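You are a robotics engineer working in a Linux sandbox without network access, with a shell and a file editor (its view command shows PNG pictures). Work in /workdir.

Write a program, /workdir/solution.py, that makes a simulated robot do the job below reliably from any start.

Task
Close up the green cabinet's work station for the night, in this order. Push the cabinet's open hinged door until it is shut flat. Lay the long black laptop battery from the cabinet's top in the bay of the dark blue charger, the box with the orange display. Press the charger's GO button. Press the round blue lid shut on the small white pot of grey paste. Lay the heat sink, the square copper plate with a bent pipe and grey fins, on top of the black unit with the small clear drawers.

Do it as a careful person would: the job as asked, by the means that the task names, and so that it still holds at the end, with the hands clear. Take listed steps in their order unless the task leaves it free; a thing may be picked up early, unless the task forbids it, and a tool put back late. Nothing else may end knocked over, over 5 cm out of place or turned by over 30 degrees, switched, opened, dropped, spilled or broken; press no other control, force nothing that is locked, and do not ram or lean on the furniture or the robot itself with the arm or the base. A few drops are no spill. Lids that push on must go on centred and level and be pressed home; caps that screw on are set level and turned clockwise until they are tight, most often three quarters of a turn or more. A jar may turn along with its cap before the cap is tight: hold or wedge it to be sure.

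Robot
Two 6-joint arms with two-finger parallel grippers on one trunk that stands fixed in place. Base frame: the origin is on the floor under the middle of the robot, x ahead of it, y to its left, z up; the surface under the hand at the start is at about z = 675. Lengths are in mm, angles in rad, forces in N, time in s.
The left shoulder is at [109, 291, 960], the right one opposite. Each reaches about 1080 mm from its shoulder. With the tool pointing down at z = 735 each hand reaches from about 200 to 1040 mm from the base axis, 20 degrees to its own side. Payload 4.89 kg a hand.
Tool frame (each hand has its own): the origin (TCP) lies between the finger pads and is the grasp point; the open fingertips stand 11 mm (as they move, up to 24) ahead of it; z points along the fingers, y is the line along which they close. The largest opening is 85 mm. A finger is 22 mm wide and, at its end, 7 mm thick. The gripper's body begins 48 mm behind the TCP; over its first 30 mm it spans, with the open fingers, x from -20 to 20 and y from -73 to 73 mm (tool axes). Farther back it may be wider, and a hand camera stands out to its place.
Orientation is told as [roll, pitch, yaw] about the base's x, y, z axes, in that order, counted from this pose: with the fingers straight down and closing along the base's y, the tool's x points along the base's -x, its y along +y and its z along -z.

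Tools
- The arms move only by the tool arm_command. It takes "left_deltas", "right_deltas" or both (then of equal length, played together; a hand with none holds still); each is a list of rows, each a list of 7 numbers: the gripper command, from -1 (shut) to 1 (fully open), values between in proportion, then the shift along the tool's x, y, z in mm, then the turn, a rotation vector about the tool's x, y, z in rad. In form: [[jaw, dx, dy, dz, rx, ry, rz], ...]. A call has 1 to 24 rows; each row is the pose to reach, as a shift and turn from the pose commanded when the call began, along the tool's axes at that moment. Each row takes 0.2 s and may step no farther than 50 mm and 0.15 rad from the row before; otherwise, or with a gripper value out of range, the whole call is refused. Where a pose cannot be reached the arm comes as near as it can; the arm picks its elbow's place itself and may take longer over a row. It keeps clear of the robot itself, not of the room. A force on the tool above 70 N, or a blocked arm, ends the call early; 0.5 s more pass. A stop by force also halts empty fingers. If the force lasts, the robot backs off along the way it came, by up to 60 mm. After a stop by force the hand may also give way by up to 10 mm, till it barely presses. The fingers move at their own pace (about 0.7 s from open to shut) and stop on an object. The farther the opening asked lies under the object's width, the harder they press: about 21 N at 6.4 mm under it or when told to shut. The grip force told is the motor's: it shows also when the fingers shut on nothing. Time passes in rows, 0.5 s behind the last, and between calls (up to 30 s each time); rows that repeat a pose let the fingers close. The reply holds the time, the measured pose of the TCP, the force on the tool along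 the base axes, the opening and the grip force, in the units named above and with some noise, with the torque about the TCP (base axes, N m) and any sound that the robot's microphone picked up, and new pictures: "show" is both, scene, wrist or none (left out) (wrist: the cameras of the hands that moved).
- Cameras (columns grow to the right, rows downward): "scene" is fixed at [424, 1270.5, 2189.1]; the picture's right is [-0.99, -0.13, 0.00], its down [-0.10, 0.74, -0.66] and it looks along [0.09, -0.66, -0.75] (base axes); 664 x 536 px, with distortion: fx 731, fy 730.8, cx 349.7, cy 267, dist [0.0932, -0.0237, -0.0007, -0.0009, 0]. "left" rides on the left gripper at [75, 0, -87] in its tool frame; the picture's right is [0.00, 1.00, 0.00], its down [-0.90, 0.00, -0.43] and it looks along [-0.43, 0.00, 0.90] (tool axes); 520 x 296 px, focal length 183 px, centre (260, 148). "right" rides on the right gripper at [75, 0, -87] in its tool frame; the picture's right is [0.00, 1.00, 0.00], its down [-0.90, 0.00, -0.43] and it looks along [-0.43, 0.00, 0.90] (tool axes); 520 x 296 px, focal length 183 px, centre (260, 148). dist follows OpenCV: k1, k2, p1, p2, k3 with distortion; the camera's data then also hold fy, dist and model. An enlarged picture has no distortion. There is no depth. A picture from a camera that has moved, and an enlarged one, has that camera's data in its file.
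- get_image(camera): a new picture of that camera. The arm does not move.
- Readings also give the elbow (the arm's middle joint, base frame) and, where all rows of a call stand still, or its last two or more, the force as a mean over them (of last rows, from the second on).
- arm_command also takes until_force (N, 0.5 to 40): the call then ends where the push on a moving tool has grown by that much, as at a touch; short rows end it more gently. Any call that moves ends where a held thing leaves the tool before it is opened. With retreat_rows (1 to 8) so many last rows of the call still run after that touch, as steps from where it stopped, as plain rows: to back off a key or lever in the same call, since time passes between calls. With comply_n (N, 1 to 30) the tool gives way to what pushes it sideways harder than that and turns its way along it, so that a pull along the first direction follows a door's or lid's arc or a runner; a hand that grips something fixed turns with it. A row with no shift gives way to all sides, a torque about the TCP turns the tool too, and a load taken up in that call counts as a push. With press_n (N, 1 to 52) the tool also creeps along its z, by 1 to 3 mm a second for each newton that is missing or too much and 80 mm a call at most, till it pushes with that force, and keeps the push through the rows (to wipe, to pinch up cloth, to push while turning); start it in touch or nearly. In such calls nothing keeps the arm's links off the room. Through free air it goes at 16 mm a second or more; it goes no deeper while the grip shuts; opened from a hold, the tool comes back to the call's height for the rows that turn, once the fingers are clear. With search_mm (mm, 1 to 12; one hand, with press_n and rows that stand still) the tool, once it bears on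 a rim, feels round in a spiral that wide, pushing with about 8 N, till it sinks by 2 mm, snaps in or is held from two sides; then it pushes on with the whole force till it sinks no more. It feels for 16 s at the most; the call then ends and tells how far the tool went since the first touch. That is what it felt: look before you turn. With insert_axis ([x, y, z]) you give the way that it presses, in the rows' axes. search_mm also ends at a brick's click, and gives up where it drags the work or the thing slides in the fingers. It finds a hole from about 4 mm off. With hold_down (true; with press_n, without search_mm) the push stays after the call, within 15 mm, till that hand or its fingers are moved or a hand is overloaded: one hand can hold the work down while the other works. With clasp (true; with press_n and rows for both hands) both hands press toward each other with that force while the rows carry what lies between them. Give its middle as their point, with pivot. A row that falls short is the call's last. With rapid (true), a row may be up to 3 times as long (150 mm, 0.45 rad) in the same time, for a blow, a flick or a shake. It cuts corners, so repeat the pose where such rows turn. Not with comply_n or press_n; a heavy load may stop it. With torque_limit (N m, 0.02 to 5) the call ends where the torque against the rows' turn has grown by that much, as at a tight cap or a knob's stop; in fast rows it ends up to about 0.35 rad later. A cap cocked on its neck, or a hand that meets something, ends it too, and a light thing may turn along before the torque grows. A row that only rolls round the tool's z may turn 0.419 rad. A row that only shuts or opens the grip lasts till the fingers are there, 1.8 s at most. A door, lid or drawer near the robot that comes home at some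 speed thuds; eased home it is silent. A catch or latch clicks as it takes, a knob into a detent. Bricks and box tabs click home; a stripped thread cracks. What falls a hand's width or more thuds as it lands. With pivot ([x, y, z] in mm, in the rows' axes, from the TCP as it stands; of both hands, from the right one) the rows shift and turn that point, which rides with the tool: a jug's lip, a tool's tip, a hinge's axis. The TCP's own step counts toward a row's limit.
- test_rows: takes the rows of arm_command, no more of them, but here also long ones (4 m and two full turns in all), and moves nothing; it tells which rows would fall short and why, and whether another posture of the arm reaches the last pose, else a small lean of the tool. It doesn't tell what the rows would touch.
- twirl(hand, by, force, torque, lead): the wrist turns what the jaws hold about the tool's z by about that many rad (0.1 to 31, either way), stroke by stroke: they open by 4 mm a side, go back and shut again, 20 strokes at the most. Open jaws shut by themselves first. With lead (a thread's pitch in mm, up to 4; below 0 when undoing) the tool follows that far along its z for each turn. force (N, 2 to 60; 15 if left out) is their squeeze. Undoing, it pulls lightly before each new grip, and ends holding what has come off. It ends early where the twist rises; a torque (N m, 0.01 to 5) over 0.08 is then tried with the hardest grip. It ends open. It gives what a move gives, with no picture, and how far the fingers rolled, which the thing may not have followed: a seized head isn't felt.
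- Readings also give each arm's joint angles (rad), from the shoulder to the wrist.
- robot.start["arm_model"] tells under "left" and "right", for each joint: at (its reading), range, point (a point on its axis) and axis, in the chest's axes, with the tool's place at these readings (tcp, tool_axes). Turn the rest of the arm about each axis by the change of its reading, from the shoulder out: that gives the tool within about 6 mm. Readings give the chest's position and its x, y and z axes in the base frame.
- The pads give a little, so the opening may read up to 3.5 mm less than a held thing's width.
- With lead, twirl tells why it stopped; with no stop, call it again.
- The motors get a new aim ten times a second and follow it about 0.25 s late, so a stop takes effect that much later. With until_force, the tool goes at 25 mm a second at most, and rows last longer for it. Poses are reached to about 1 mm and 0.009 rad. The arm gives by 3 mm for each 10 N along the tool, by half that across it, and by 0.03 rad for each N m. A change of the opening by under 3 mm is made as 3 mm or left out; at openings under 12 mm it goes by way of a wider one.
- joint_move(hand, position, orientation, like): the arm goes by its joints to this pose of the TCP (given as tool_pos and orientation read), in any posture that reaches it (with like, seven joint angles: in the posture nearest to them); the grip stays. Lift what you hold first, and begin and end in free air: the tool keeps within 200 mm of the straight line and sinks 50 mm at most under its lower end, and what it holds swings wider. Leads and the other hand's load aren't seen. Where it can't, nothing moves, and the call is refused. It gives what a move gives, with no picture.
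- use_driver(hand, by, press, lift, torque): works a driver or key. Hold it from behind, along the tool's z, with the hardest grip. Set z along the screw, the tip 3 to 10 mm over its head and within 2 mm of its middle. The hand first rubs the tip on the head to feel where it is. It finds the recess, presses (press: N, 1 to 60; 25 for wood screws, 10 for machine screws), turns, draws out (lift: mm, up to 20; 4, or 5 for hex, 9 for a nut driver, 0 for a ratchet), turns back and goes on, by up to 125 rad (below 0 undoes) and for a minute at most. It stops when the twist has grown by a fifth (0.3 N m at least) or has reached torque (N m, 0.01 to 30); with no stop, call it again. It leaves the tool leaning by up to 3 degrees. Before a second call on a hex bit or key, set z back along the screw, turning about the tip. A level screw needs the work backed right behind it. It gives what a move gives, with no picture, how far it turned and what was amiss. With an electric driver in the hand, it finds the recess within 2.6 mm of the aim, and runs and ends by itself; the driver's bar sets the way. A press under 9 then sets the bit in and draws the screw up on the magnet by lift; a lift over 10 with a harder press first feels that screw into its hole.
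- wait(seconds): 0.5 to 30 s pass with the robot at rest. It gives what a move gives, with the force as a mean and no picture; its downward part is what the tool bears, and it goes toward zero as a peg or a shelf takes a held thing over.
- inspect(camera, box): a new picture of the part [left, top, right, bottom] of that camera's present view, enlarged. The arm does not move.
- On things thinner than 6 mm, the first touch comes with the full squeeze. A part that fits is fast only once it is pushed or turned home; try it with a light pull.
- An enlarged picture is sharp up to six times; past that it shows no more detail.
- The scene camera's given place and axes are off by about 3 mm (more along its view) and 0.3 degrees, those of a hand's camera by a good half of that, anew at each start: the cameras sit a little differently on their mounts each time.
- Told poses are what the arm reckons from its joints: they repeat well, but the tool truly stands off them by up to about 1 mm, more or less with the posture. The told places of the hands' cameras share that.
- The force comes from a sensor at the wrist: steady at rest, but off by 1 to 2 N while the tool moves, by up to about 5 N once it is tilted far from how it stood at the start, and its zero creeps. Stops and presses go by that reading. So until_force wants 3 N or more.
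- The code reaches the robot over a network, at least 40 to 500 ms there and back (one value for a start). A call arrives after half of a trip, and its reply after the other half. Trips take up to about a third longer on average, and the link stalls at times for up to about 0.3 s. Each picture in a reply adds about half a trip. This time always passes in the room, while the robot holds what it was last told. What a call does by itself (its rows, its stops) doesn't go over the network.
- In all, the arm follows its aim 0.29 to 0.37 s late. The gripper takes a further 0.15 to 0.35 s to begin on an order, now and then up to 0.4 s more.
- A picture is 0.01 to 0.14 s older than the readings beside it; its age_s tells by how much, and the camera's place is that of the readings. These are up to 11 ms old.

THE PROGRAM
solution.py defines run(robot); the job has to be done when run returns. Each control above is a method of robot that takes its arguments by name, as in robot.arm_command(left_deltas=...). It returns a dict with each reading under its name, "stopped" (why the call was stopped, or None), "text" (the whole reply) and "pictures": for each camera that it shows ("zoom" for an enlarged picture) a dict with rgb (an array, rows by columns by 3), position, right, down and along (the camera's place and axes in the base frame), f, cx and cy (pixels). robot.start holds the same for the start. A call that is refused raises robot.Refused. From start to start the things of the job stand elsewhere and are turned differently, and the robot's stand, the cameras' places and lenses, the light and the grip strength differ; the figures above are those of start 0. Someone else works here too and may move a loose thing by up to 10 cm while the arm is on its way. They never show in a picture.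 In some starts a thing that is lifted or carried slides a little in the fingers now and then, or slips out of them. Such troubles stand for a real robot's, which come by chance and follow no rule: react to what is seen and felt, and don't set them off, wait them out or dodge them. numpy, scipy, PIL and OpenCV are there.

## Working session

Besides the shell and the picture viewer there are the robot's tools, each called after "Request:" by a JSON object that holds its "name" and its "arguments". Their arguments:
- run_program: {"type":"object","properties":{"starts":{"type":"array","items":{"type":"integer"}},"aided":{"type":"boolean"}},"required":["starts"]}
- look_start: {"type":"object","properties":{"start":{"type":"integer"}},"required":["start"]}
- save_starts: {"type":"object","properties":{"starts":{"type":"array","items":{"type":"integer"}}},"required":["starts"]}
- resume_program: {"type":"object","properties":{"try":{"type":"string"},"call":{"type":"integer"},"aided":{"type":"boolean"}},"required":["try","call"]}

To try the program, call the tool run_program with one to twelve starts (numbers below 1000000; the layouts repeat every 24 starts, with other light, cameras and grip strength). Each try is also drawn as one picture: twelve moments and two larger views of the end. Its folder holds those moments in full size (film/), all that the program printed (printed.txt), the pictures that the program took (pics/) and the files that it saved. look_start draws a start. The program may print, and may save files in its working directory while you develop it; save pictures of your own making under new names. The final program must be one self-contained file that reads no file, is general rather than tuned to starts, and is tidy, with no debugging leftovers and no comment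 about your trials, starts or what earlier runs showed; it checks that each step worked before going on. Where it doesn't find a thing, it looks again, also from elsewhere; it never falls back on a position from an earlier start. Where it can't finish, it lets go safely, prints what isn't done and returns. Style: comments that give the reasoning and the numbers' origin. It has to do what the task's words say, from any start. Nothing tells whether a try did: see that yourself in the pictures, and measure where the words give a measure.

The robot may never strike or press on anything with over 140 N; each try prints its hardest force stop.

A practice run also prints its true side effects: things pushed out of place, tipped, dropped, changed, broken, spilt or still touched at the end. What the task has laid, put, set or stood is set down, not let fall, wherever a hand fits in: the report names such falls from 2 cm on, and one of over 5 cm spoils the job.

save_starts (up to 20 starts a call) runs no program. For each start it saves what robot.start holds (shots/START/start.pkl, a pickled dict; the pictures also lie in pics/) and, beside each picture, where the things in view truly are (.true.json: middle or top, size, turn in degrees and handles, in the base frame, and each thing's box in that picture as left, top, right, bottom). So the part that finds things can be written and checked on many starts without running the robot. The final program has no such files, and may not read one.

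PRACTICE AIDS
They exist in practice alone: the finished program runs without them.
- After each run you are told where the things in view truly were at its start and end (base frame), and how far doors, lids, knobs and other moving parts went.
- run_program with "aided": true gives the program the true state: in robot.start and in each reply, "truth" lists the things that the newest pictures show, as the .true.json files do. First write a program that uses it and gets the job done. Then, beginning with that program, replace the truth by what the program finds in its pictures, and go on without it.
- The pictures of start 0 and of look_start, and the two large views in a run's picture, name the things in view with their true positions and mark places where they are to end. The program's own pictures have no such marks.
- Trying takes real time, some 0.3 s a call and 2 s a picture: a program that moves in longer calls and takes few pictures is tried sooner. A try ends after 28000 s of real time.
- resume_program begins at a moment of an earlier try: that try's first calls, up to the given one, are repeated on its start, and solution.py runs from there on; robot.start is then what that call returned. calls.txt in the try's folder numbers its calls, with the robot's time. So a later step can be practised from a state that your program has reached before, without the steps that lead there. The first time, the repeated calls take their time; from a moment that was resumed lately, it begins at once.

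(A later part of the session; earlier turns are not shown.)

```bash
cd /workdir; sed -n 420,860p dev/main.py
```

```text
        return other

    def read(self, image, pixels):
        pixels = np.clip(pixels, -1e4, 1e4).astype(np.float32)
        return cv2.remap(image, pixels[..., 0], pixels[..., 1], cv2.INTER_LINEAR)

    def shows(self, pixels):
        return self.read(self.free.astype(np.float32), pixels) > 0.99

    def share(self, colour, points):
        """How much of a colour there is at each of a grid of points; NaN where they can't be seen."""
        pixels = self.project(points)
        return np.where(self.shows(pixels), self.read(self.colour[colour], pixels), np.nan)


def search(thing, pictures, frame, extent, cell=2.5, merge=np.mean):
    """Where the thing's colours match best on a rectangle of the frame's plane. Gives the pose, or None.

    What can't be seen counts as a weak match, so that a partly hidden thing is found where it is.
    """
    xs, ys = (np.arange(-e / 2, e / 2 + cell, cell) for e in extent)
    heights = np.full((len(xs), len(ys)), thing.patches[0][1][:, 2].max())
    grid = to_base(frame, np.stack([*np.meshgrid(xs, ys, indexing="ij"), heights], -1))
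    views = {colour: merge(np.ma.masked_invalid([p.share(colour, grid) for p in pictures]), 0).filled(0.3).astype(np.float32)
             for colour in {patch[0] for patch in thing.patches} | {thing.around[0]}}
    band = round(thing.around[2] / cell)
    half = math.ceil(np.linalg.norm(thing.corners[:, :2], axis=1).max() / cell) + band + 2
    disc = cv2.getStructuringElement(cv2.MORPH_ELLIPSE, (2 * band + 1,) * 2)
    best, found = thing.least_match, None
    for turn in thing.turns:
        kernels = {colour: np.zeros((2 * half + 1,) * 2, np.float32) for colour in views}
        body = np.zeros((2 * half + 1,) * 2, np.uint8)
        for colour, part, weight in thing.patches:
            outline = to_base(pose(yaw=rad(turn)), part)[:, 1::-1] / cell + half
            patch = cv2.fillConvexPoly(np.zeros_like(body), cv2.convexHull((outline * 16).astype(np.int32)), 1, shift=4)
            kernels[colour] += patch / patch.sum() * weight
            body |= patch
        ring = cv2.dilate(body, disc) - body
        kernels[thing.around[0]] += ring / ring.sum() * thing.around[1]
        score = sum(cv2.filter2D(views[c], -1, kernels[c], borderType=cv2.BORDER_CONSTANT) for c in views)
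        at = np.unravel_index(score.argmax(), score.shape)
        if score[at] > best:
            best, found = score[at], compose(frame, pose(xs[at[0]], ys[at[1]], yaw=rad(turn)))
    return found


def outline_edges(thing, p, picture, reach):
    """Points of the thing's outline in view, and the edges that the picture has within `reach` mm of them.

    Gives the points (thing's frame), their outward normals, the edges' pixels, the edges' strength
    and the mm that a pixel spans there.
    """
    points, normals = [], []
    for part in thing.outline:
        pixels = picture.project(to_base(p, part))
        hull = cv2.convexHull(pixels.astype(np.float32), returnPoints=False)[:, 0]
        for a, b in zip(hull, np.roll(hull, -1)):
            side = pixels[b] - pixels[a]
            length = np.linalg.norm(side)
            n = int(np.clip(length / 4, 1, 100))
            if length > 1:
                points.append(part[a] + np.outer((np.arange(n) + 0.5) / n, part[b] - part[a]))
                normals.append(np.tile((side[1] / length, -side[0] / length), (n, 1)))
    points, normals = np.vstack(points), np.vstack(normals)
    placed = to_base(p, points)
    pixels, scale = picture.project(placed), np.maximum(picture.depth(placed), 5) / picture.data["f"]
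    span = np.clip(reach / scale, 2, 40)
    offsets = np.arange(-math.ceil(span.max()) - 2, math.ceil(span.max()) + 2.1, 0.5)
    lines = pixels[:, None] + offsets[:, None] * normals[:, None]
    shown = picture.shows(lines)
    profile = picture.read(picture.tones, lines) @ thing.edges.T
    rise = (profile[:, 6:] - profile[:, :-6]).max(2) * (shown[:, 6:] & shown[:, :-6])
    offsets = offsets[3:-3]
    nearness = np.clip(1 - 0.5 * (offsets / span[:, None]) ** 2, 0, 1) * (np.abs(offsets) <= span[:, None])
    peak = np.clip((rise * nearness).argmax(1), 2, len(offsets) - 3)
    before, at, after = (rise[np.arange(len(peak)), peak + k] for k in (-2, 0, 2))
    found = offsets[peak] + np.clip(0.5 * (after - before) / np.maximum(2 * at - before - after, 1e-3), -1, 1)
    middle = shown.shape[1] // 2
    visible = shown[:, middle - 4:middle + 5].all(1)
    return [v[visible] for v in (points, normals, pixels + found[:, None] * normals, at, scale)]


def refine(thing, pictures, guess, reach, slack):
    """Move the thing's outline onto the pictures' edges. Gives the share of it that they bear out, and the pose."""
    turn = 0.1 if len(thing.turns) > 1 else 1e-4
    prior = 1 / np.array([reach, reach, *(slack or thing.slack), turn]) ** 2
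    p = guess.copy()
    for shrink in (1, 1, 0.6, 0.4, 0.3, 0.2, 0.2):
        matches = [(picture, *outline_edges(thing, p, picture, max(reach * shrink, 1.5))) for picture in pictures]

        def misses(q):
            return np.concatenate([((picture.project(to_base(q, points)) - edges) * normals).sum(1) * scale
                                   for picture, points, normals, edges, _, scale in matches])

        strength, scale = (np.concatenate([m[k] for m in matches]) for k in (4, 5))
        if len(scale) < 20:
            return 0.0, guess
        noise = np.maximum(0.5, 0.8 * scale)
        nudges = np.diag([0.1] * 3 + [1e-3] * 3)
        slopes = np.stack([(misses(p + n) - misses(p)) / n.sum() for n in nudges], 1)
        for _ in range(4):
            miss = misses(p)
            # Faint edges count less, and those far from the outline hardly at all.
            weight = ramp(strength, 6, 30) / (1 + (miss / np.maximum(noise, reach * shrink / 3)) ** 2) ** 2
            # Neighbouring points share their errors, so four of them count as one.
            weight = weight / (4 * noise ** 2)
            information = slopes.T @ (slopes * weight[:, None]) + np.diag(prior)
            p = p - np.linalg.solve(information, slopes.T @ (weight * miss) + prior * (p - guess))
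    agree = np.mean((np.abs(misses(p)) < 2 * noise) & (strength > 18))
    doubt = np.sqrt(np.diag(np.linalg.inv(information))[:2]).max()
    return agree * (doubt < 2.5), p


def fit(thing, pictures, guesses, reach=10.0, slack=None):
    """The pose that the pictures bear out, or None. A later guess has to lead to a clearly better one than the first."""
    results = [refine(thing, pictures, guess, reach, slack) for guess in guesses]
    agree, p = max(results, key=lambda result: result[0] + 0.1 * (result is results[0]))
    return p if agree > thing.least_outline else None


def by_label(battery, picture):
    """The battery's pose, turned end for end if the white print shows on its other half."""
    half = np.array([[(x, y, BATTERY.height) for x in range(15, 96)] for y in range(-17, 18)])
    contrast = []
    for side in (1, -1):
        pixels = picture.project(to_base(battery, half * (side, 1, 1)))
        tones = picture.read(picture.tones, pixels)[picture.shows(pixels)]
        contrast.append(np.ptp(np.percentile(tones.mean(1), (50, 98))) if len(tones) > 300 else 30)
    return compose(battery, pose(yaw=math.pi * (contrast[0] > contrast[1])))


def door_angle(picture, cabinet):
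    """How far the door stands open, from the outer edge of its top, green against the floor.

    Under 2.5 degrees that edge can't be told from the cabinet's own, and the angle is given as zero.
    """
    for degrees in np.arange(110, 2.4, -0.5):
        door = door_pose(cabinet, rad(degrees))
        lines = [[(x, -y, 0) for y in np.arange(180, DOOR_WIDTH - 10, 10)] for x in (5, -5)]
        inside, outside = picture.share("green", to_base(door, lines))
        if np.nan_to_num(inside - outside).mean() > 0.7:
            return rad(degrees)
    return 0.0


def door_pose(cabinet, angle):
    """The door's frame: at the top of its hinge, the leaf along -y, its outer face toward -x."""
    return compose(cabinet, pose(-DEPTH / 2, WIDTH / 2 - HINGE_IN, DOOR_TOP - TOP, yaw=-angle))


# ---------------------------------------------------------------- planning

Grasp = collections.namedtuple("Grasp", "pose width opening cost")      # pose in the thing's frame
# The thing's pose in its support's frame, and how far from there the hand stops to look.
Goal = collections.namedtuple("Goal", "pose standoff")

# The battery is taken 12 mm off its middle, which brings its near end into the camera's view. The
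# deep grip holds it level; the shallow one keeps clear of the cord and the cloth's folds.
BATTERY_GRASPS = [Grasp(pinch((-12 * math.cos(heading), 0, height), heading, rad(lean), BATTERY_WIDTH),
                        BATTERY_WIDTH, BATTERY_WIDTH + 16, lean / 10 + height)
                  for lean in (0, 10, 20) for heading in (0, math.pi) for height in (5, 9)]
# Where its middle can't be reached, it is pulled out by an end, the wrist leaning outward.
BATTERY_ENDS = [Grasp(pinch((-off * math.cos(heading), 0, 9), heading, rad(lean), BATTERY_WIDTH),
                      BATTERY_WIDTH, BATTERY_WIDTH + 13, off / 10 + lean / 10)
                for off in (60, 76, 92) for lean in (20, 35) for heading in (0, math.pi)]
LID_GRASPS = [Grasp(pinch((0, 0, 1.5), rad(heading), rad(lean), LID_WIDTH), LID_WIDTH, LID_WIDTH + gap,
                    lean / 10 + (20 - gap) / 10)
              for lean in (0, 15) for heading in range(-150, 151, 30) for gap in (20, 12)]
# The arm reaches the unit's top only with a leaning hand. The fins give a deeper hold than the plate.
SINK_GRASPS = [Grasp(pinch(at, rad(heading + back), rad(lean), width), width, width + gap,
                     cost + abs(lean - 25) / 20 + (20 - gap) / 10)
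               for at, heading, width, cost in (((79.5, 58, 1.5), 90, 28, 0), ((0, 0, 1), 0, 44, 3))
               for back in (0, 180) for lean in (25, 15, 35, 45) for gap in (20, 12)]


def distance(points, p, part):
    """Distance of each point from a box or cylinder; below zero inside."""
    local = to_local(p, points)
    out = np.maximum(part.min(0) - local, local - part.max(0))
    if len(part) > 8:
        out = np.stack([np.hypot(*local.T[:2]) - part[:, 0].max(), out[:, 2]], 1)
    return np.linalg.norm(np.maximum(out, 0), axis=1) + np.minimum(out.max(1), 0)


def perched(p):
    """Whether a thing at p lies or leans on another."""
    return p[2] > TOP + 2


class Room:
    """Where everything was last seen, and what a hand can do among it."""

    def __init__(self):
        self.at = {}

    def bodies(self, skip):
        cabinet = self.at[CABINET]
        # The top is set low so that fingertips may go down to it. Plug and cord stand out from the wall.
        yield cabinet, box(DEPTH, WIDTH, TOP, z=-TOP - MARGIN - 8)
        yield cabinet, box(100, 3000, 2000, x=DEPTH / 2 + 58, z=-TOP)
        yield cabinet, box(100, 3000, 220, x=DEPTH / 2 + 25, z=50)
        for thing, p in self.at.items():
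            if thing is not CABINET and thing not in skip:
                for part in thing.parts + [HANDLES] * (thing is UNIT):
                    yield p, part

    def gaps(self, points, radii=0.0, skip=()):
        return np.array([(distance(points, p, part) - radii).min() for p, part in self.bodies(skip)])

    def gap(self, thing, p):
        """The room round a thing if it were at p."""
        return self.gaps(to_base(p, thing.points), skip=[thing]).min()

    def clearances(self, hand, p, opening, skip=()):
        """The room that each body leaves round arm, gripper and load at a pose, and the reach that is to spare."""
        centres, radii, spare = hand.links(p)
        points = gripper_points(opening)
        if hand.load:
            points = np.vstack([points, to_base(hand.load[1], hand.load[0].points)])
        return np.append(self.gaps(np.vstack([centres, to_base(p, points)]), np.pad(radii, (0, len(points))), skip), spare)

    def is_free(self, hand, poses, opening, skip=(), margin=MARGIN):
        return all((self.clearances(hand, p, opening, skip) > margin).all() for p in [poses[0]] + between(poses, 15))

    def route(self, hand, goal):
        """The lowest free way to a pose: straight, over things, or by way of the open front of the top."""
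        start = hand.aim
        opening = max(hand.opening, hand.width)
        # Where the hand begins or ends close to something, the way must only get no closer to that.
        ends = np.minimum(*(self.clearances(hand, p, opening) for p in (start, goal))) - 0.5
        front = to_base(self.at[CABINET], (-110, 0, 0))[0]
        detours = sorted(itertools.product((0, 30, 60, 130, 300), (0, 70, 85, 110, 200, 345, 400)),
                         key=lambda detour: detour[0] / 4 + detour[1])
        for margin, (drawn, height) in itertools.product((12, MARGIN), detours):
            a, b = (p - pose(np.clip(p[0] - front, 0, drawn)) for p in (start, goal))
            up, down = (p + pose(z=max(TOP + height - p[2], 0)) for p in (a, b))
            over = [p + pose(z=max(up[2], down[2]) - p[2]) for p in (a, b)]
            for way in ([up, down], [up, *over], [a, *over, b]):
                if self.is_free(hand, [start, *way, goal], opening, margin=np.minimum(ends, margin)):
                    return [*way, goal]
        raise Trouble("no free way for the arm")

    def resting(self, thing, p):
        """How a thing lies whose upper face is at p's: one that slipped may be on the charger or the pot, or lean there.

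        Its foot is the lowest plane that clears them. An overlap of under 4 mm is put down to the cameras' error.
        """
        flat = pose(*to_base(p, (0, 0, thing.height))[:2], TOP, yaw=p[5])
        under = np.zeros(len(thing.foot))
        for other in SUPPORTS:
            if other in self.at and thing not in SUPPORTS:
                under[distance(to_base(flat + pose(z=10), thing.foot), self.at[other], other.parts[0]) < -4] = other.height
        rows = thing.foot + (0, 0, 1)
        along, across, z = linprog(rows.mean(0), -rows, -under, bounds=(None, None)).x.round(3)
        lying = flat + pose(z=z, roll=math.atan(across), pitch=-math.atan(along))
        return lying - pose(*axes(lying)[:2, 2] * thing.height)

    def viewpoints(self, hand, thing):
        """Free hand poses from which the camera has the thing clear of the fingers and of the unit.

        The steepest come first; beside the unit, those are from above its top.
        """
        target = to_base(self.at[thing], thing.middle)
        near = max(190, 150 + thing.radius)
        for slant, heading, far in sorted(itertools.product((5, 15, 25, 40), range(-90, 91, 30), (near, 440)),
                                          key=lambda view: view[0] + abs(view[1]) / 5 + view[2] / 15):
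            p = pose(pitch=-rad(slant - 10), yaw=rad(heading))
            eye = target + axes(pose(pitch=-rad(slant), yaw=p[5]))[:, 2] * far
            p[:3] = eye - axes(p) @ hand.eye
            if (self.is_free(hand, [p], OPEN, margin=15)
                    and distance(np.linspace(target, eye, 20), self.at[UNIT], UNIT.parts[0]).min() > 3):
                yield p

    def can_grasp(self, hand, thing, at, grasp, margin=MARGIN):
        # The way down is felt, so the fingertips need no margin below them.
        p = compose(at, grasp.pose) + pose(z=MARGIN)
        return (self.is_free(hand, [p, backed(p, 80)], grasp.opening, [thing], margin)
                and self.is_free(hand, [p, p + pose(z=45)], grasp.width, [thing], margin))

    def placing(self, hand, thing, held, width, goals, onto):
        """The first goal that the hand can reach with the thing lying in it as `held`; None if there is none."""
        for goal in goals:
            p = compose(compose(self.at[onto], goal.pose), inverse(held))
            standoff = p + pose(*axes(pose(yaw=p[5])) @ goal.standoff)
            above = p + pose(z=goal.standoff[2])
            if (self.is_free(hand, [p, above, standoff], width, [thing, onto])
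                    and self.is_free(hand, [p, p + pose(z=45)], width + 12, [thing, onto])
                    and self.gap(thing, compose(standoff, held)) > MARGIN):
                return goal, standoff
        return None

    def spare_place(self, hand, picture):
        """The hand pose that lays the load on the nearest spot which has room and which the picture shows bare."""
        thing, held = hand.load
        here, steps = compose(hand.pose, held), range(-200, 201, 20)
        for shift in sorted(itertools.product(steps, steps), key=np.linalg.norm):
            p = pose(*here[:2] + shift, TOP, yaw=here[5])
            down = hand.bringing(p)
            if (picture.share("green", to_base(p, [thing.foot])).mean() > 0.95
                    and self.is_free(hand, [down + pose(z=10), down + pose(z=70)], OPEN, margin=10)):
                return down
        raise Trouble(f"no room to put the {thing.name} down")

    def slide_plan(self, hand, thing, grasps, holds, moves):
        """The first move after which the thing can be grasped, and that one of the holds can make.

        A move is a change of pose, and the end of the thing (1, -1, or 0 for any) that the hold must be at.
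        Gives the hold and the thing's poses on the way, or None.
        """
        start = self.at[thing]
        room = min(MARGIN, self.gap(thing, start) - 1)
        holds = [hold for hold in holds if self.can_grasp(hand, thing, start, hold)]
        for move, side in moves:
            end, usable = start + move, [hold for hold in holds if hold.pose[0] * side >= 0]
            outline = to_local(self.at[CABINET], to_base(end, thing.corners))[:, :2]
            if (not usable or (np.abs(outline) > (DEPTH / 2 + 5, WIDTH / 2 - 20)).any()
                    or self.gap(thing, end) < room
                    or not any(self.can_grasp(hand, thing, end, grasp, MARGIN + 7) for grasp in grasps)):
                continue
            way = [start] + between([start, end], 10, 0.07)
            if all(self.gap(thing, p) >= room for p in way):
                for hold in usable:
                    if self.is_free(hand, [compose(p, hold.pose) for p in way], hold.opening, [thing]):
                        return hold, way
        return None

    def pull_plan(self, hand, thing, grasps, holds):
        """The shortest pull by an end. The other end trails, so the fingers have hardly any twist to bear."""
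        pulls = sorted(itertools.product(range(20, 161, 10), np.radians(range(-30, 31, 5)), (1, -1)),
                       key=lambda pull: pull[0] + 170 * abs(pull[1]))
        m, half = axes(self.at[thing]), thing.radius
        moves = [(pose(*m @ (length - half * (1 - math.cos(turn)), half * math.sin(turn), 0) * side, yaw=turn), side)
                 for length, turn, side in pulls]
        return self.slide_plan(hand, thing, grasps, holds, moves)

    def drag_plan(self, hand, thing, grasps, holds):
        """The shortest slide in any direction, with the fingertips on the thing's top."""
        steps = range(-120, 121, 10)
        drags = sorted(itertools.product(steps, steps, range(-30, 31, 10)), key=lambda m: math.hypot(*m[:2]) + abs(m[2]))
        moves = [(pose(dx, dy, yaw=rad(turn)), 0) for dx, dy, turn in drags if math.hypot(dx, dy) > 15]
        return self.slide_plan(hand, thing, grasps, holds, moves)


def drag_hold(at, heading, lean, opening, cost=0):
    """Fingertips set on a thing's top, with their lowest corner on the point."""
    ahead = 11 * math.cos(lean) * np.array([math.cos(heading), math.sin(heading), 0]) * (lean > 0)
    return Grasp(pinch(at + ahead, heading, lean, opening), opening, opening, cost)


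# Two fingertips spread along the battery steer it; in tight places they move toward its free side.
BATTERY_HOLDS = [drag_hold((along, -inward * side, 19), rad(90 * side), rad(lean), 76)
                 for inward in (0, 7, 13) for along in (0, 25, -25) for lean in (20, 30, 40) for side in (1, -1)]
SINK_HOLDS = [drag_hold((0, 0, 5), rad(heading), rad(lean), 20) for lean in (20, 35) for heading in range(0, 360, 45)]


# ---------------------------------------------------------------- the job

class Station:
    def __init__(self, robot):
        self.robot, self.room = robot, Room()
        self.left, self.right = Hand(robot, "left"), Hand(robot, "right")
        self.at = self.room.at
        self.wide = self.close = None   # the last wide and close pictures
        self.origin = None              # the hand's pose where it took up its load
        self.grasp = None               # the grasp in use
        self.failed = []                # the grasps that were in use when something went wrong
        self.failures = 0               # of the present step

    # -------- moving and looking

    def travel(self, goal, opening=None):
        hand = self.left
        if opening is not None and opening < hand.opening:
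            hand.opening = opening
        hand.move(*self.room.route(hand, goal))
        if opening is not None and abs(hand.width - opening) > 2:
            hand.grip(opening)

    def overview(self, x, y, lean, heading=0):
        """A wide picture with the camera high over a point of the top, above the unit's height."""
        p = pose(pitch=-rad(lean), yaw=self.at[CABINET][5] + rad(heading))
        p[:3] = to_base(self.at[CABINET], (x, y, 470)) - axes(p) @ self.left.eye
        self.travel(p, OPEN)
        return self.left.look()

    def door_view(self):
        return self.overview(-DEPTH / 2, 110, -20)

    def sight_cabinet(self, pictures):
        # Only the top is green at its own height from every side.
        cabinet = search(CABINET, pictures, pose(750, 0, TOP), (1200, 1800), cell=8, merge=np.min)
        if cabinet is None:
            self.at.pop(CABINET, None)
            raise Trouble("the cabinet isn't in view")
        self.at[CABINET] = cabinet

    def find_furniture(self):
        if CABINET not in self.at:
            scene = Picture(self.robot.get_image(camera="scene")["pictures"]["scene"])
            self.sight_cabinet([self.left.look(), self.right.look(), scene])
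        aside = 20 * (self.failures % 4)
        pictures = [self.overview(-195, 180 + aside, 0), self.overview(-250, 130 - aside, 30)]
        self.sight_cabinet(pictures)
        cabinet = fit(CABINET, pictures, [self.at[CABINET]], 40)
        if cabinet is None:
            raise Trouble("the cabinet's edges aren't clear")
        unit = search(UNIT, pictures[1:], cabinet, (DEPTH, WIDTH), cell=4)
        if unit is not None:
            # The battery, if it lies alongside, looks like more of the unit.
            guesses = [compose(unit, pose(y=y)) for y in (0, -30, -60, 30)]
            unit = fit(UNIT, [pictures[1], self.left.look(to_base(unit, UNIT.corners))], guesses, 15)
        if unit is None:
            raise Trouble("the drawer unit isn't in view")
        self.at[CABINET], self.at[UNIT] = cabinet, unit

    def survey(self, needed, wanted=()):
        """Find things roughly, from further viewpoints for as long as a needed one is missing."""
        missing = [*needed, *wanted]
        views = [(-195, 180, 0), (-60, 230, 0), (-150, -20, 0), (-40, 330, -10, -60)]
        for view in views:
            self.wide = self.overview(*view).without(self.at[UNIT], UNIT.parts)
            for thing in list(missing):
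                found = search(thing, [self.wide], self.at[CABINET], (DEPTH + 20, WIDTH))
                if found is None:
                    self.at.pop(thing, None)
                else:
                    self.at[thing] = self.room.resting(thing, found)
                    missing.remove(thing)
            if not set(needed) & set(missing):
                return
        raise Trouble(f"the {missing[0].name} isn't in view")

    def measure(self, thing, picture=None):
        """Find the thing exactly, in a close picture of where it was. Tells whether it was there."""
        last = self.at[thing]
        if picture is None:
            picture = self.left.look(to_base(last, thing.middle + (thing.corners - thing.middle) * (1 + 25 / thing.radius)))
        picture = picture.without(self.at[UNIT], UNIT.parts)
        guesses = [last]
        # The second search is at the height and slope that follow from the first.
        for _ in range(2):
```

```bash
cd /workdir; sed -n 860,1305p dev/main.py; cat dev/wrap.py
```

```text
        for _ in range(2):
            rough = search(thing, [picture], compose(guesses[0], pose(*thing.middle[:2])), (2 * thing.radius + 90,) * 2, 2)
            if rough is not None:
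                guesses = [self.room.resting(thing, rough), last]
        # Colours mislead in a slanting view, so the last pose is tried as well. On another thing
        # it may lie part way down into the bay or over the pot's rim.
        found = fit(thing, [picture], guesses, slack=(6, 0.1, 0.05) if perched(guesses[0]) else None)
        # Against the dark charger the battery's outline is faint; there its colour has to do.
        if (found is None and rough is not None and thing is BATTERY
                and distance(to_base(rough, thing.points), self.at[CHARGER], CHARGER.parts[0]).min() < 10):
            found = rough
        if found is None:
            return False
        if thing is BATTERY:
            # The drawers' clear handles, where they hang over it, would pass for print.
            found = by_label(found, picture.without(self.at[UNIT], [HANDLES]))
        # One picture tells the place of the upper face well, its height and slope poorly.
        self.at[thing] = self.room.resting(thing, found)
        self.close = picture
        return True

    def locate(self, thing):
        views = list(self.room.viewpoints(self.left, thing))
        for view in views[self.failures % 3::4][:2]:
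            self.travel(view, OPEN)
            if self.measure(thing):
                return
        raise Trouble(f"the {thing.name} isn't where it was")

    # -------- taking and putting

    def clutter(self, thing, grasp):
        """The share of the fingertips' way in that isn't bare top: the cord or the spreader may lie there."""
        p = compose(self.at[thing], grasp.pose)
        ys = np.arange(grasp.width / 2 + 2, grasp.opening / 2 + 10)
        way = to_base(p, [[(x, y, -tip(grasp.width)) for y in (*ys, *-ys)] for x in range(-14, 15, 2)])
        if way[..., 2].min() > TOP + 7:
            return 0.0
        way[..., 2] = TOP + 3
        return np.nan_to_num(1 - self.close.without(self.at[thing], thing.parts).share("green", way)).mean()

    def bias(self, grasp):
        """What is added to a grasp's cost. The one in use is kept unless another is clearly better.

        One failure may be chance; after more, another grasp is tried, which also gives other views.
        """
        return 8 * sum(grasp is other for other in self.failed) * (self.failures > 1) - 3 * (grasp is self.grasp)

    def best_grasp(self, thing, grasps):
        """The cheapest grasp that has room."""
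        def cost(grasp):
            turn = abs(compose(self.at[thing], grasp.pose)[5])
            return grasp.cost + self.bias(grasp) + turn / 2 + 60 * self.clutter(thing, grasp)

        return next((grasp for grasp in sorted(grasps, key=cost) if self.room.can_grasp(
            self.left, thing, self.at[thing], grasp, MARGIN - 2.5 * (grasp is self.grasp))), None)

    def drag(self, thing, hold, way):
        """Slide a thing along the way with the fingertips on its top."""
        hand = self.left
        poses = [compose(p, hold.pose) for p in way]
        above = poses[0] + pose(z=7)
        self.travel(backed(above, 70), hold.opening)
        hand.move(backed(above, 30))
        if not hand.feel(above, 4) and not hand.feel(poses[0] - pose(z=7), 4):
            raise Trouble(f"the {thing.name} wasn't under the fingertips")
        sunk = pose(z=hand.pose[2] - poses[0][2])
        # At 13 N the fingertips hold better on the thing than the thing does on the bare top.
        hand.press(13, [p + sunk for p in poses[1:]])
        above = poses[-1] + sunk + pose(z=10)
        hand.move(above, backed(above, 60))
        self.at[thing] = way[-1]

    def pull(self, hold, way):
        """Draw the load along the way by its end, raised just enough to ride over the cord, and let go."""
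        hand = self.left
        poses = [compose(p, hold.pose) for p in way]
        hand.move(*(p + pose(z=9) for p in poses))
        hand.feel(poses[-1], 4)
        self.release()

    def close_on(self, thing, grasp):
        hand = self.left
        goal = compose(self.at[thing], grasp.pose)
        hand.opening = grasp.opening
        hand.move(backed(goal, 80), backed(goal, 30))
        if hand.feel(goal, 5) and hand.pose[2] > goal[2] + 4:
            raise Trouble(f"the fingers met something beside the {thing.name}")
        hand.grip(0)
        # The pads give by up to 3.5 mm.
        if not grasp.width - 4 < hand.width < grasp.width + 3.5:
            hand.grip(grasp.opening)
            raise Trouble(f"the fingers didn't close on the {thing.name}")
        self.origin = hand.pose
        held = compose(inverse(hand.pose), self.at.pop(thing))
        held[1] -= to_base(held, grasp.pose[:3])[1]         # the fingers centre what they take
        hand.load, hand.spread = (thing, held), hand.width

    def lift(self):
        """Raise the load, after drawing it out from under the drawers' handles if it reaches there."""
        hand, unit = self.left, self.at[UNIT]
        thing, held = hand.load
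        x, y, _ = to_local(unit, to_base(compose(hand.pose, held), thing.points)).T
        under = x[np.abs(y) < HANDLES[:, 1].max() + 8].max(initial=-math.inf) - HANDLES[:, 0].min() + 10
        if under > 0:
            self.origin = self.origin - pose(*axes(unit)[:, 0] * under)
            hand.move(hand.aim + pose(z=5), self.origin + pose(z=5), step=8)
        # The heaviest load weighs 3 N.
        if hand.move(self.origin + pose(z=28), step=7, until_force=7):
            raise Trouble(f"the {thing.name} catches on something")
        # The heat sink is mostly out of the camera's view, and only the bare top sets off an outline well.
        if thing is not SINK and not perched(compose(self.origin, held)):
            self.measure_load(hand.look())

    def measure_load(self, picture):
        """Find how the load lies in the fingers now; it can slide along them and swing between them."""
        hand = self.left
        thing, held = hand.load
        guesses = [compose(hand.pose, compose(pose(pitch=rad(swing)), held)) for swing in (0, 8, -8)]
        found = fit(thing, [picture], guesses, 8, slack=(4, 0.02, 0.06))
        if found is None or axes(found)[2, 2] < math.cos(rad(15)):
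            raise Trouble(f"the {thing.name} lies askew in the fingers")
        hand.load = thing, compose(inverse(hand.pose), found)
        return found

    def take(self, thing, grasps, goals, onto, ends=(), holds=()):
        """Pick the thing up in a way that also lets it be put at one of the goals.

        Where the gripper has no room for that, the thing is first pulled by one of its ends or dragged.
        """
        hand, room = self.left, self.room
        grasps = [g for g in grasps if room.placing(hand, thing, inverse(g.pose), g.width, goals, onto)]
        for _ in range(12):
            grasp, way = self.best_grasp(thing, grasps), None
            if grasp is None:
                by_cost = sorted(ends, key=lambda end: end.cost + self.bias(end))
                grasp, way = room.pull_plan(hand, thing, grasps, by_cost) or (None, None)
            if grasp is None:
                plan = room.drag_plan(hand, thing, [*grasps, *ends], holds)
                if plan is None:
                    raise Trouble(f"the {thing.name} can't be reached where it lies")
                self.drag(thing, *plan)
                self.locate(thing)
                continue
            self.grasp = grasp
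            hover = backed(compose(self.at[thing], grasp.pose), 80)
            off = np.abs(compose(inverse(hover), hand.pose))
            if off[:3].max() > 12 or off[3:].max() > 0.15:
                # The last look is from just above it: someone may have moved it meanwhile.
                self.travel(hover, grasp.opening)
                if not self.measure(thing):
                    raise Trouble(f"the {thing.name} isn't where it was")
                continue
            self.close_on(thing, grasp)
            if way is None:
                return self.lift()
            self.pull(grasp, way)
            self.locate(thing)
        raise Trouble(f"no grasp on the {thing.name}")

    def carry(self, goals, onto):
        """Bring the load to the place from which its goal is looked at, as low as the way allows."""
        hand = self.left
        thing, held = hand.load
        width, load, hand.load = hand.width, hand.load, None
        plan = self.room.placing(hand, thing, held, width, goals, onto)
        hand.load = load
        if plan is None:
            raise Trouble(f"no room to put the {thing.name} down")
        goal, standoff = plan
        self.travel(standoff)
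        return goal

    def align(self, goal, onto):
        """Measure load and support in one picture, and give the goal anew.

        That way the camera's own error drops out, and a slide in the fingers is made up for.
        """
        hand = self.left
        thing, held = hand.load
        near = np.vstack([to_base(compose(hand.pose, held), thing.points), to_base(self.at[onto], onto.points)])
        picture = hand.look(near[to_local(hand.pose, near)[:, 0] < 25])
        # Each is blanked out while the other is measured, or their edges would be mixed up.
        load = self.measure_load(picture.without(self.at[onto], onto.parts))
        support = fit(onto, [picture.without(load, thing.parts)], [self.at[onto]], 8, slack=(2, 0.003, 0.003))
        if support is None:
            raise Trouble(f"the {onto.name} isn't where it was")
        self.at[onto] = support
        return compose(support, goal.pose)

    def release(self):
        hand = self.left
        thing, held = hand.load
        self.at[thing], hand.load = self.room.resting(thing, compose(hand.pose, held)), None
        hand.grip(min(hand.width + 12, OPEN))
        hand.move(hand.pose + pose(z=45))

    def touch(self, point, force, depth):
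        """Feel straight down for a surface with the shut fingertips. Gives its height, or NaN."""
        hand = self.left
        spots = (pinch(point, self.at[CABINET][5] + rad(heading), rad(lean), 0) for lean in (0, 15, 30)
                 for heading in sorted(range(-90, 91, 30), key=lambda h: abs(rad(h) - hand.pose[5])))
        spot = next((p for p in spots if self.room.is_free(hand, [p + pose(z=18), p + pose(z=45)], 0)), None)
        if spot is None:
            raise Trouble("no room for the fingertips")
        self.travel(spot + pose(z=45), 0)
        hand.move(spot + pose(z=18))
        touched = hand.feel(spot - pose(z=depth), force)
        return point[2] + hand.pose[2] - spot[2] if touched else math.nan

    def set_back(self, to_origin):
        hand = self.left
        if to_origin and perched(compose(self.origin, hand.load[1]) - pose(z=10)):
            self.origin = self.room.spare_place(hand, self.wide)
        if to_origin and np.linalg.norm((hand.pose - self.origin)[:2]) > 10:
            # It may hang lower than is known, so it goes back higher than it came.
            hand.move(hand.pose + pose(z=30))
            self.travel(self.origin + pose(z=70))
        # At 8 N a load that has swung in the fingers is pushed level again.
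        hand.feel(hand.pose + pose(z=self.origin[2] - hand.pose[2] - 12), 8)
        self.release()

    def recover(self):
        """Set a load down on the top where it came from, or failing that where the hand is, and get the fingers clear."""
        hand = self.left
        self.failed.append(self.grasp)
        self.grasp = None
        for attempt in range(6):
            try:
                if hand.load:
                    self.set_back(attempt < 2)
                for p in (backed(hand.pose, 50), hand.pose + pose(z=50)):
                    if self.room.is_free(hand, [p], hand.width):
                        hand.move(p)
                        break
                return
            except Trouble as trouble:
                print(trouble)

    # -------- the steps

    def shut_door(self):
        cabinet, hand = self.at[CABINET], self.right
        angle = door_angle(self.door_view(), cabinet)
        # The left arm would have to fold too tightly here. The fingertips push 25 mm under the door's
        # top and 50 mm short of its handle, and lean so that nothing else meets the cabinet's edge.
        push = pinch((-11, -285, -27), 0, rad(15), 0)
        way = [compose(door_pose(cabinet, a), push) for a in np.linspace(angle + rad(6), -rad(3), 12)]
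        if any(hand.links(p)[2] < MARGIN for p in way):
            raise Trouble("the door is out of reach")
        self.travel(self.left.pose + pose(170, 120, 20))
        rest = pose(400, -330, 1100)    # before its own shoulder, out of the left arm's way
        hand.opening = 0
        hand.move(way[0] + pose(y=-150, z=300), way[0] + pose(z=130), way[0])
        try:
            # The catch takes at a few newtons; 12 N is home without leaning on the cabinet.
            home = hand.move(*way[1:], step=10, until_force=12)
        finally:
            back = hand.pose - pose(*axes(cabinet)[:, 0] * 60)
            hand.move(back, back + pose(z=200), rest)
        if not home or door_angle(self.door_view(), cabinet) > 0:
            raise Trouble("the door still stands open")

    def slide(self, shift):
        """Move the battery along the bay, just off what it rests on, till its low end meets the wall."""
        hand = self.left
        hand.move(hand.pose + pose(z=1))
        hand.feel(hand.aim + pose(*shift), 3)

    def leave_in_bay(self):
        """Let the battery go, and nudge it to both sides so that an edge which is left on the rim drops in."""
        hand = self.left
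        hand.load = None
        hand.grip(BATTERY_WIDTH + 8)
        middle = hand.aim + pose(z=0.5)
        for side in (7, -7, 0):
            hand.move(compose(middle, pose(y=side)), step=3)
        hand.move(middle + pose(z=45))
        self.at[BATTERY] = compose(self.at[CHARGER], BAY) + pose(z=BAY_DEPTH)

    def lower_battery(self):
        """The bay is only 4 mm longer and wider than the battery, so the end in view goes in first, 12 mm short."""
        hand = self.left
        # From 60 mm toward the camera's side, the ends of battery and charger are seen apart.
        goals = [Goal(BAY, (-60, 0, BAY_DEPTH + 14))]
        self.take(BATTERY, BATTERY_GRASPS, goals, CHARGER, BATTERY_ENDS, BATTERY_HOLDS)
        bay = self.align(self.carry(goals, CHARGER), CHARGER)
        near = -math.copysign(1, math.cos(hand.load[1][5]))
        end = pose(near * BATTERY.corners[:, 0].max())
        for aside in (0, 3, -3, 6, -6):
            # Dipped by 8 degrees, the end gets to the bay's floor before the fingertips meet the rim.
            aim = compose(bay, end + pose(-12 * near, aside, -2, pitch=rad(8) * near))
            dipped = hand.bringing(compose(aim, inverse(end)))
            above = dipped + pose(z=BAY_DEPTH + 11)
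            hand.move(above)
            hand.feel(dipped, 4)
            if to_base(hand.pose, to_base(hand.load[1], end[:3]))[2] < bay[2] + BAY_DEPTH / 2:
                self.slide(axes(bay)[:, 0] * near * 21)
                low = to_base(hand.pose, to_base(hand.load[1], end[:3]))
                hand.feel(hand.bringing(compose(pose(*low, yaw=bay[5]), inverse(end))), 4)
                return self.leave_in_bay()
            hand.move(above)
        raise Trouble("the battery doesn't go into the bay")

    def settle_battery(self, bay, heights):
        """Bring a battery that lies part way in onto the bay's middle line, and slide it toward its lower end."""
        hand = self.left
        grasp = pinch(to_base(bay, (0, 0, BAY_DEPTH + 1.5)), bay[5], 0, BATTERY_WIDTH)
        self.travel(grasp + pose(z=50), OPEN)
        hand.move(grasp + pose(z=20))
        hand.feel(grasp, 4)
        hand.grip(0)
        off = to_local(bay, self.at[BATTERY][:3])[0]
        # With an end on the rim, the touches differ by 9 mm; with none on the floor, the picture has to tell.
        low_end = np.sign(heights[1] - heights[0]) if np.ptp(heights) > 4 else -np.sign(off)
        self.slide(axes(bay)[:, 0] * low_end * (abs(off) + 5 * (np.ptp(heights) > 4)))
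        self.leave_in_bay()

    def seat_battery(self):
        hand = self.left
        self.survey([CHARGER, BATTERY], [POT, LID, SINK])
        for _ in range(4):
            self.locate(CHARGER)
            if not perched(self.at[BATTERY]) or not self.measure(BATTERY, self.close):
                self.locate(BATTERY)
            bay = compose(self.at[CHARGER], BAY)
            off = compose(inverse(bay), self.at[BATTERY])
            if abs(off[0]) > 20 or abs(off[1]) > 12 or abs(math.sin(off[5])) > 0.08:
                self.lower_battery()
                continue
            # With an end or a side on the rim, it stands at least 6 mm too high at one of these spots.
            heights = []
            for x in (80, -80):
                top = np.array([*to_base(bay, (x, 0, 0))[:2], TOP + BAY[2] + BATTERY.height])
                heights.append(self.touch(top, 5, 5) - top[2])
                hand.move(hand.pose + pose(z=35))
            if np.abs(heights).max() < 3.2:
                self.at[BATTERY] = bay
                return
            if np.isnan(heights).any():
                raise Trouble("the battery isn't in the bay")
            self.settle_battery(bay, heights)
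        raise Trouble("the battery doesn't lie flat in the bay")

    def press_go(self):
        hand = self.left
        if self.failures:
            self.survey([CHARGER])
            self.locate(CHARGER)
        # The button's 2 mm of travel take about 10 N.
        self.touch(to_base(self.at[CHARGER], BUTTON), 11 + self.failures, 12)
        clicked = hand.heard("click")
        hand.move(hand.pose + pose(z=40))
        if not clicked:
            raise Trouble("the GO button didn't click")

    def set_lid(self):
        hand = self.left
        # Seen from 48 mm beyond the pot, the lid doesn't hide it.
        goals = [Goal(pose(z=LID_SHUT - LID.height, yaw=rad(turn)), (48, 0, height)) for height in (17, 32)
                 for turn in sorted(range(-180, 180, 30), key=abs)]
        self.take(LID, LID_GRASPS, goals, POT)
        seated = self.align(self.carry(goals, POT), POT)
        seated = hand.bringing(seated)
        hand.move(seated + pose(z=17), seated + pose(z=11))
        hand.feel(seated, 4)
        # It snaps on at about 10 N, and would slide in the fingers from 18 N on.
        hand.press(14)
        self.release()

    def press_lid(self):
        """Press on the lid's middle. Tells whether it is home: loose on the rim it stands 7 mm higher."""
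        hand = self.left
        height = self.touch((*self.at[LID][:2], TOP + LID_SHUT), 4, 5)
        if math.isnan(height):
            raise Trouble("the lid isn't on the pot")
        touched = hand.pose[2]
        hand.press(25)
        height += hand.pose[2] - touched
        hand.move(hand.pose + pose(z=40))
        return height < TOP + LID_SHUT + 2

    def close_pot(self):
        self.survey([LID], [SINK])
        self.locate(LID)
        # A lid that lies on the pot hides it, so the pot is only looked for while it is open.
        off = np.linalg.norm((self.at[LID] - self.at[POT])[:2]) if POT in self.at else math.inf
        if off > 40:
            self.survey([POT])
            self.locate(POT)
        elif off < 10 and self.press_lid():
            return
        self.set_lid()
        if not self.press_lid():
            raise Trouble("the lid doesn't sit down on the pot")

    def sink_is_shelved(self):
        """Look at the unit's top from the front, at the end where the heat sink goes."""
        unit = self.at[UNIT]
        x, y, _ = to_local(self.at[CABINET], to_base(unit, (-170, 110, 0)))
        return search(SINK, [self.overview(x, y, 30)], unit + pose(z=UNIT.height), UNIT.corners[0, :2] * 2) is not None

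    def shelve_sink(self):
        hand = self.left
        if self.failures and self.sink_is_shelved():
            return
        self.survey([SINK])
        self.locate(SINK)
        # Turns at which it leaves the most room on the narrow top, at the end that the arm reaches best.
        goals = []
        for turn, end in itertools.product(range(0, 360, 15), (25, 60)):
            corners = to_base(pose(yaw=rad(turn)), SINK.corners)
            low, high = corners.min(0), corners.max(0)
            there = pose(-(low[0] + high[0]) / 2, UNIT.corners[:, 1].max() - end - high[1], UNIT.height, yaw=rad(turn))
            goals.append((high[0] - low[0] - end / 3, Goal(there, (0, 0, 25))))
        goals = [goal for _, goal in sorted(goals, key=lambda g: g[0])]
        self.take(SINK, SINK_GRASPS, goals, UNIT, holds=SINK_HOLDS)
        self.carry(goals, UNIT)
        if not hand.feel(hand.pose - pose(z=35), 4):
            raise Trouble("the unit's top wasn't under the heat sink")
        self.release()
        if not self.sink_is_shelved():
            raise Trouble("the heat sink doesn't lie on the unit")

    def withdraw(self):
        self.overview(-195, 180, 0)


def run(robot):
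    station = Station(robot)
    steps = [("find the cabinet", station.find_furniture), ("shut the door", station.shut_door),
             ("lay the battery in the charger", station.seat_battery), ("press GO", station.press_go),
             ("press the lid on the pot", station.close_pot), ("lay the heat sink on the unit", station.shelve_sink),
             ("withdraw", station.withdraw)]
    for k, (name, step) in enumerate(steps):
        for station.failures in range(12):
            try:
                step()
                break
            except Trouble as trouble:
                print(f"{name}: {trouble}")
                station.recover()
        else:
            print("Not done:", ", ".join(name for name, _ in steps[k:]))
            return
    print("All done.")


# ======== dev wrapper (not part of the final program)
import pickle as _pk, sys as _sys, time as _time, traceback as _tb, os as _os
_run = run
_SCORE = [0]
_LOG = open('log.txt', 'w')
def _f(p): return 'None' if p is None else '[' + ' '.join('%.1f' % v for v in np.r_[p[:3], np.degrees(p[3:])]) + ']'
def _log(*a): print(*a, file=_LOG, flush=True)
class _Proxy:
    def __init__(s, r): s._r = r; s.start = r.start; s.Refused = r.Refused; s.n = 0; s.truth = {}
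    def __getattr__(s, k):
        fn = getattr(s._r, k)
        def call(**kw):
            r = fn(**kw); s.n += 1
            fr = _sys._getframe(1); names = []
            while fr and fr.f_code.co_name not in ('run', '_run'):
                names.append(fr.f_code.co_name); fr = fr.f_back
            who = '>'.join(n for n in names[::-1] if n not in ('send', 'w', '<listcomp>'))
            h = 'right' if 'right_deltas' in kw else 'left'
            if k == 'arm_command':
                extra = [l for l in r['text'].split('\n') if not l.startswith(('stopped', 'left_', 'right_', 'chest', 'time', 'left joints', 'right joints', 'stops so'))]
                _log(s.n, '%.1f' % r['time'], who, len(kw[h + '_deltas']), _f(np.r_[r[h + '_tool_pos'], r[h + '_orientation']]), 'F', r[h + '_contact_force'], 'w', r[h + '_width'], r[h + '_gripper_force'], ('TOUCH' if 'as was asked' in r['stopped'] else r['stopped']) if r['stopped'] else '', *extra)
            else:
                _log(s.n, who, k, kw)
                for t in r.get('truth') or []: s.truth[t['name']] = t
                if r.get('pictures'):
                    d = dict(list(r['pictures'].values())[0]); d['truth'] = r.get('truth')
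                    hand = getattr(_Proxy, 'station').left; d['hand'] = hand.pose; d['width'] = hand.width; d['load'] = hand.load and (hand.load[0].name, hand.load[1])
                    d['at'] = {t.name: p for t, p in _Proxy.station.at.items()}
                    _pk.dump(d, open('p%03d.pkl' % s.n, 'wb'))
            return r
        return call
_NAMES = {'charger': 'battery charger', 'battery': 'high-capacity spare battery', 'pot': 'thermal paste pot', 'lid': 'paste pot lid', 'heat sink': 'copper heat sink'}
def _wrapv(fn):
    def w(thing, *a, **k):
        p = fn(thing, *a, **k)
        t = _Proxy.me.truth.get(_NAMES.get(thing.name)); e = ''
        if t and p is not None:
            mid = thing.middle if thing is not SINK else (28.5, 35, 5.5)
            e = 'err %s yaw %s tilt %s' % (np.round(to_base(p, mid) - t['centre'], 1), t.get('yaw'), t.get('tilt'))
        _log('     ', fn.__name__, thing.name, _f(p), 'score %.2f' % _SCORE[0], e)
        return p
    return w
search, fit = _wrapv(search), _wrapv(fit)
_init = Station.__init__
def _i(self, robot): _Proxy.station = self; _init(self, robot)
Station.__init__ = _i
_print = print
def print(*a, **k):
    _print(*a, **k)
    if 'file' not in k: _print('!!', *a, file=_LOG, flush=True)
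def run(robot):
    _Proxy.me = _Proxy(robot); t = _time.process_time()
    _pk.dump(robot.start, open('start.pkl', 'wb'))
    _run(_Proxy.me)
    _log('cpu', _time.process_time() - t)
```

```bash
cd /workdir; cat dev/t22.py; cat dev/marg.py; cat dev/lg.sh; cat dev/ed.py; ls runs | tail -30
```

```text
import sys,pickle,glob,re; sys.path.insert(0,'/workdir/dev')
from main import *
from show import TH
from multiprocessing import Pool
def one(r):
    L=open(r+'/log.txt').read()
    n=re.search(r'(\d+) seat_battery>locate>measure>look',L).group(1)
    m=re.findall(r'(\d+) \S*lower_battery>align>look',L)
    if not m: return ''
    def ld(n,dz=0):
        d=pickle.load(open('%s/p%03d.pkl'%(r,int(n)),'rb')); d['position']=np.add(d['position'],np.multiply(d['along'],dz))
        return d,{TH[k]:v for k,v in d['at'].items()},Picture(d).without(d['hand'],gripper_parts(d['width'])),{t['name']:np.array(t.get('centre',[0,0,0])) for t in d['truth']}
    d,at,pic,T=ld(n); pic=pic.without(at[UNIT],UNIT.parts)
    c=fit(CHARGER,[pic],[at[CHARGER]]); c=pose(*c[:2],TOP,yaw=c[5])
    c=fit(CHARGER,[pic],[c],slack=(8,.003,.003)); dz=(c[2]-TOP)/-d['along'][2]
    out='%s dz %4.1f'%(r[5:],dz)
    for z in (0,dz):
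        d,at,pic,T=ld(m[-1],z)
        load=fit(BATTERY,[pic.without(at[CHARGER],CHARGER.parts)],[compose(d['hand'],d['load'][1])],8,slack=(4,.02,.06))
        if load is None: out+=' | None'; continue
        s=fit(CHARGER,[pic.without(load,BATTERY.parts)],[at[CHARGER]],8,slack=(2,.003,.003))
        eb=to_base(load,BATTERY.middle)-T['high-capacity spare battery']; ec=to_base(s,CHARGER.middle)-T['battery charger']
        out+=' | x %4.1f z %4.1f'%((eb-ec)[0],(eb-ec)[2])
    k=re.findall(r'fit pot \[.*err \[(.*)\]',L); out+=' | pot z '+k[-1].split()[2]
    return out
print('\n'.join(Pool().map(one,sorted(glob.glob('runs/023*')+glob.glob('runs/019*')))))
# lowest scores and largest errors per kind of look
import sys,glob,re,collections,numpy as np
R=collections.defaultdict(list)
for r in sorted(sum((glob.glob('/workdir/runs/'+g) for g in sys.argv[1:]),[])):
    who=n=''
    for l in open(r+'/log.txt'):
        m=re.match(r'(\d+) (\S+) (get_image|inspect)',l)
        if m: n,who=m.group(1),m.group(2)
        m=re.match(r' +(search|fit) ([a-z ]+?) (None|\[.*?\]) score (\S+)(?: err \[(.*?)\])?',l)
        if m:
            kind=next((k for k in ('align','lift','shelved','survey','take>measure','locate','furniture') if k in who),who)
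            e=np.hypot(*[float(v) for v in m.group(5).split()][:2]) if m.group(5) else 0
            R[kind,m.group(1),m.group(2)].append((0 if m.group(3)=='None' and m.group(1)=='search' else float(m.group(4)),e,re.sub(r'.*runs/(\d+)_start',r'\1_',r)+'/'+n))
for k in sorted(R):
    v=sorted(set(R[k])); w=max(v,key=lambda x:x[1])
    print(*k,len(v),'med %.2f'%v[len(v)//2][0],'low',*['%.2f(%s)'%(x[0],x[2]) for x in v[:3]],'maxerr %.0f(%s)'%w[1:] if w[1] else '')
# lg.sh run from-pattern nlines
sed -n "/$2/,\$p" runs/$1/log.txt | head -${3:-40} | sed -E "s/(seat_battery|close_pot|shelve_sink)>//; s/\{'camera.*//; s/>move//; s/locate>measure>//" | cut -c1-${4:-150}
class Ed:
    def __init__(s, f='/workdir/dev/main.py'): s.f=f; s.s=open(f).read()
    def rep(s,a,b,all=False):
        assert s.s.count(a)==1 or (all and s.s.count(a)), (s.s.count(a),a)
        s.s=s.s.replace(a,b)
    def cut(s,a,b,new):
        i=s.s.index(a); j=s.s.index(b,i); s.s=s.s[:i]+new+s.s[j:]
    def save(s): open(s.f,'w').write(s.s)
019_start60
019_start61
020_start62
020_start63
020_start64
020_start65
020_start66
020_start67
020_start68
020_start69
021_start62
021_start65
021_start67
021_start68
021_start69
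022_start65
022_start67
022_start70
022_start71
022_start73
022_start74
022_start76
023_start77
023_start78
023_start79
023_start80
023_start81
023_start82
023_start83
023_start84
```

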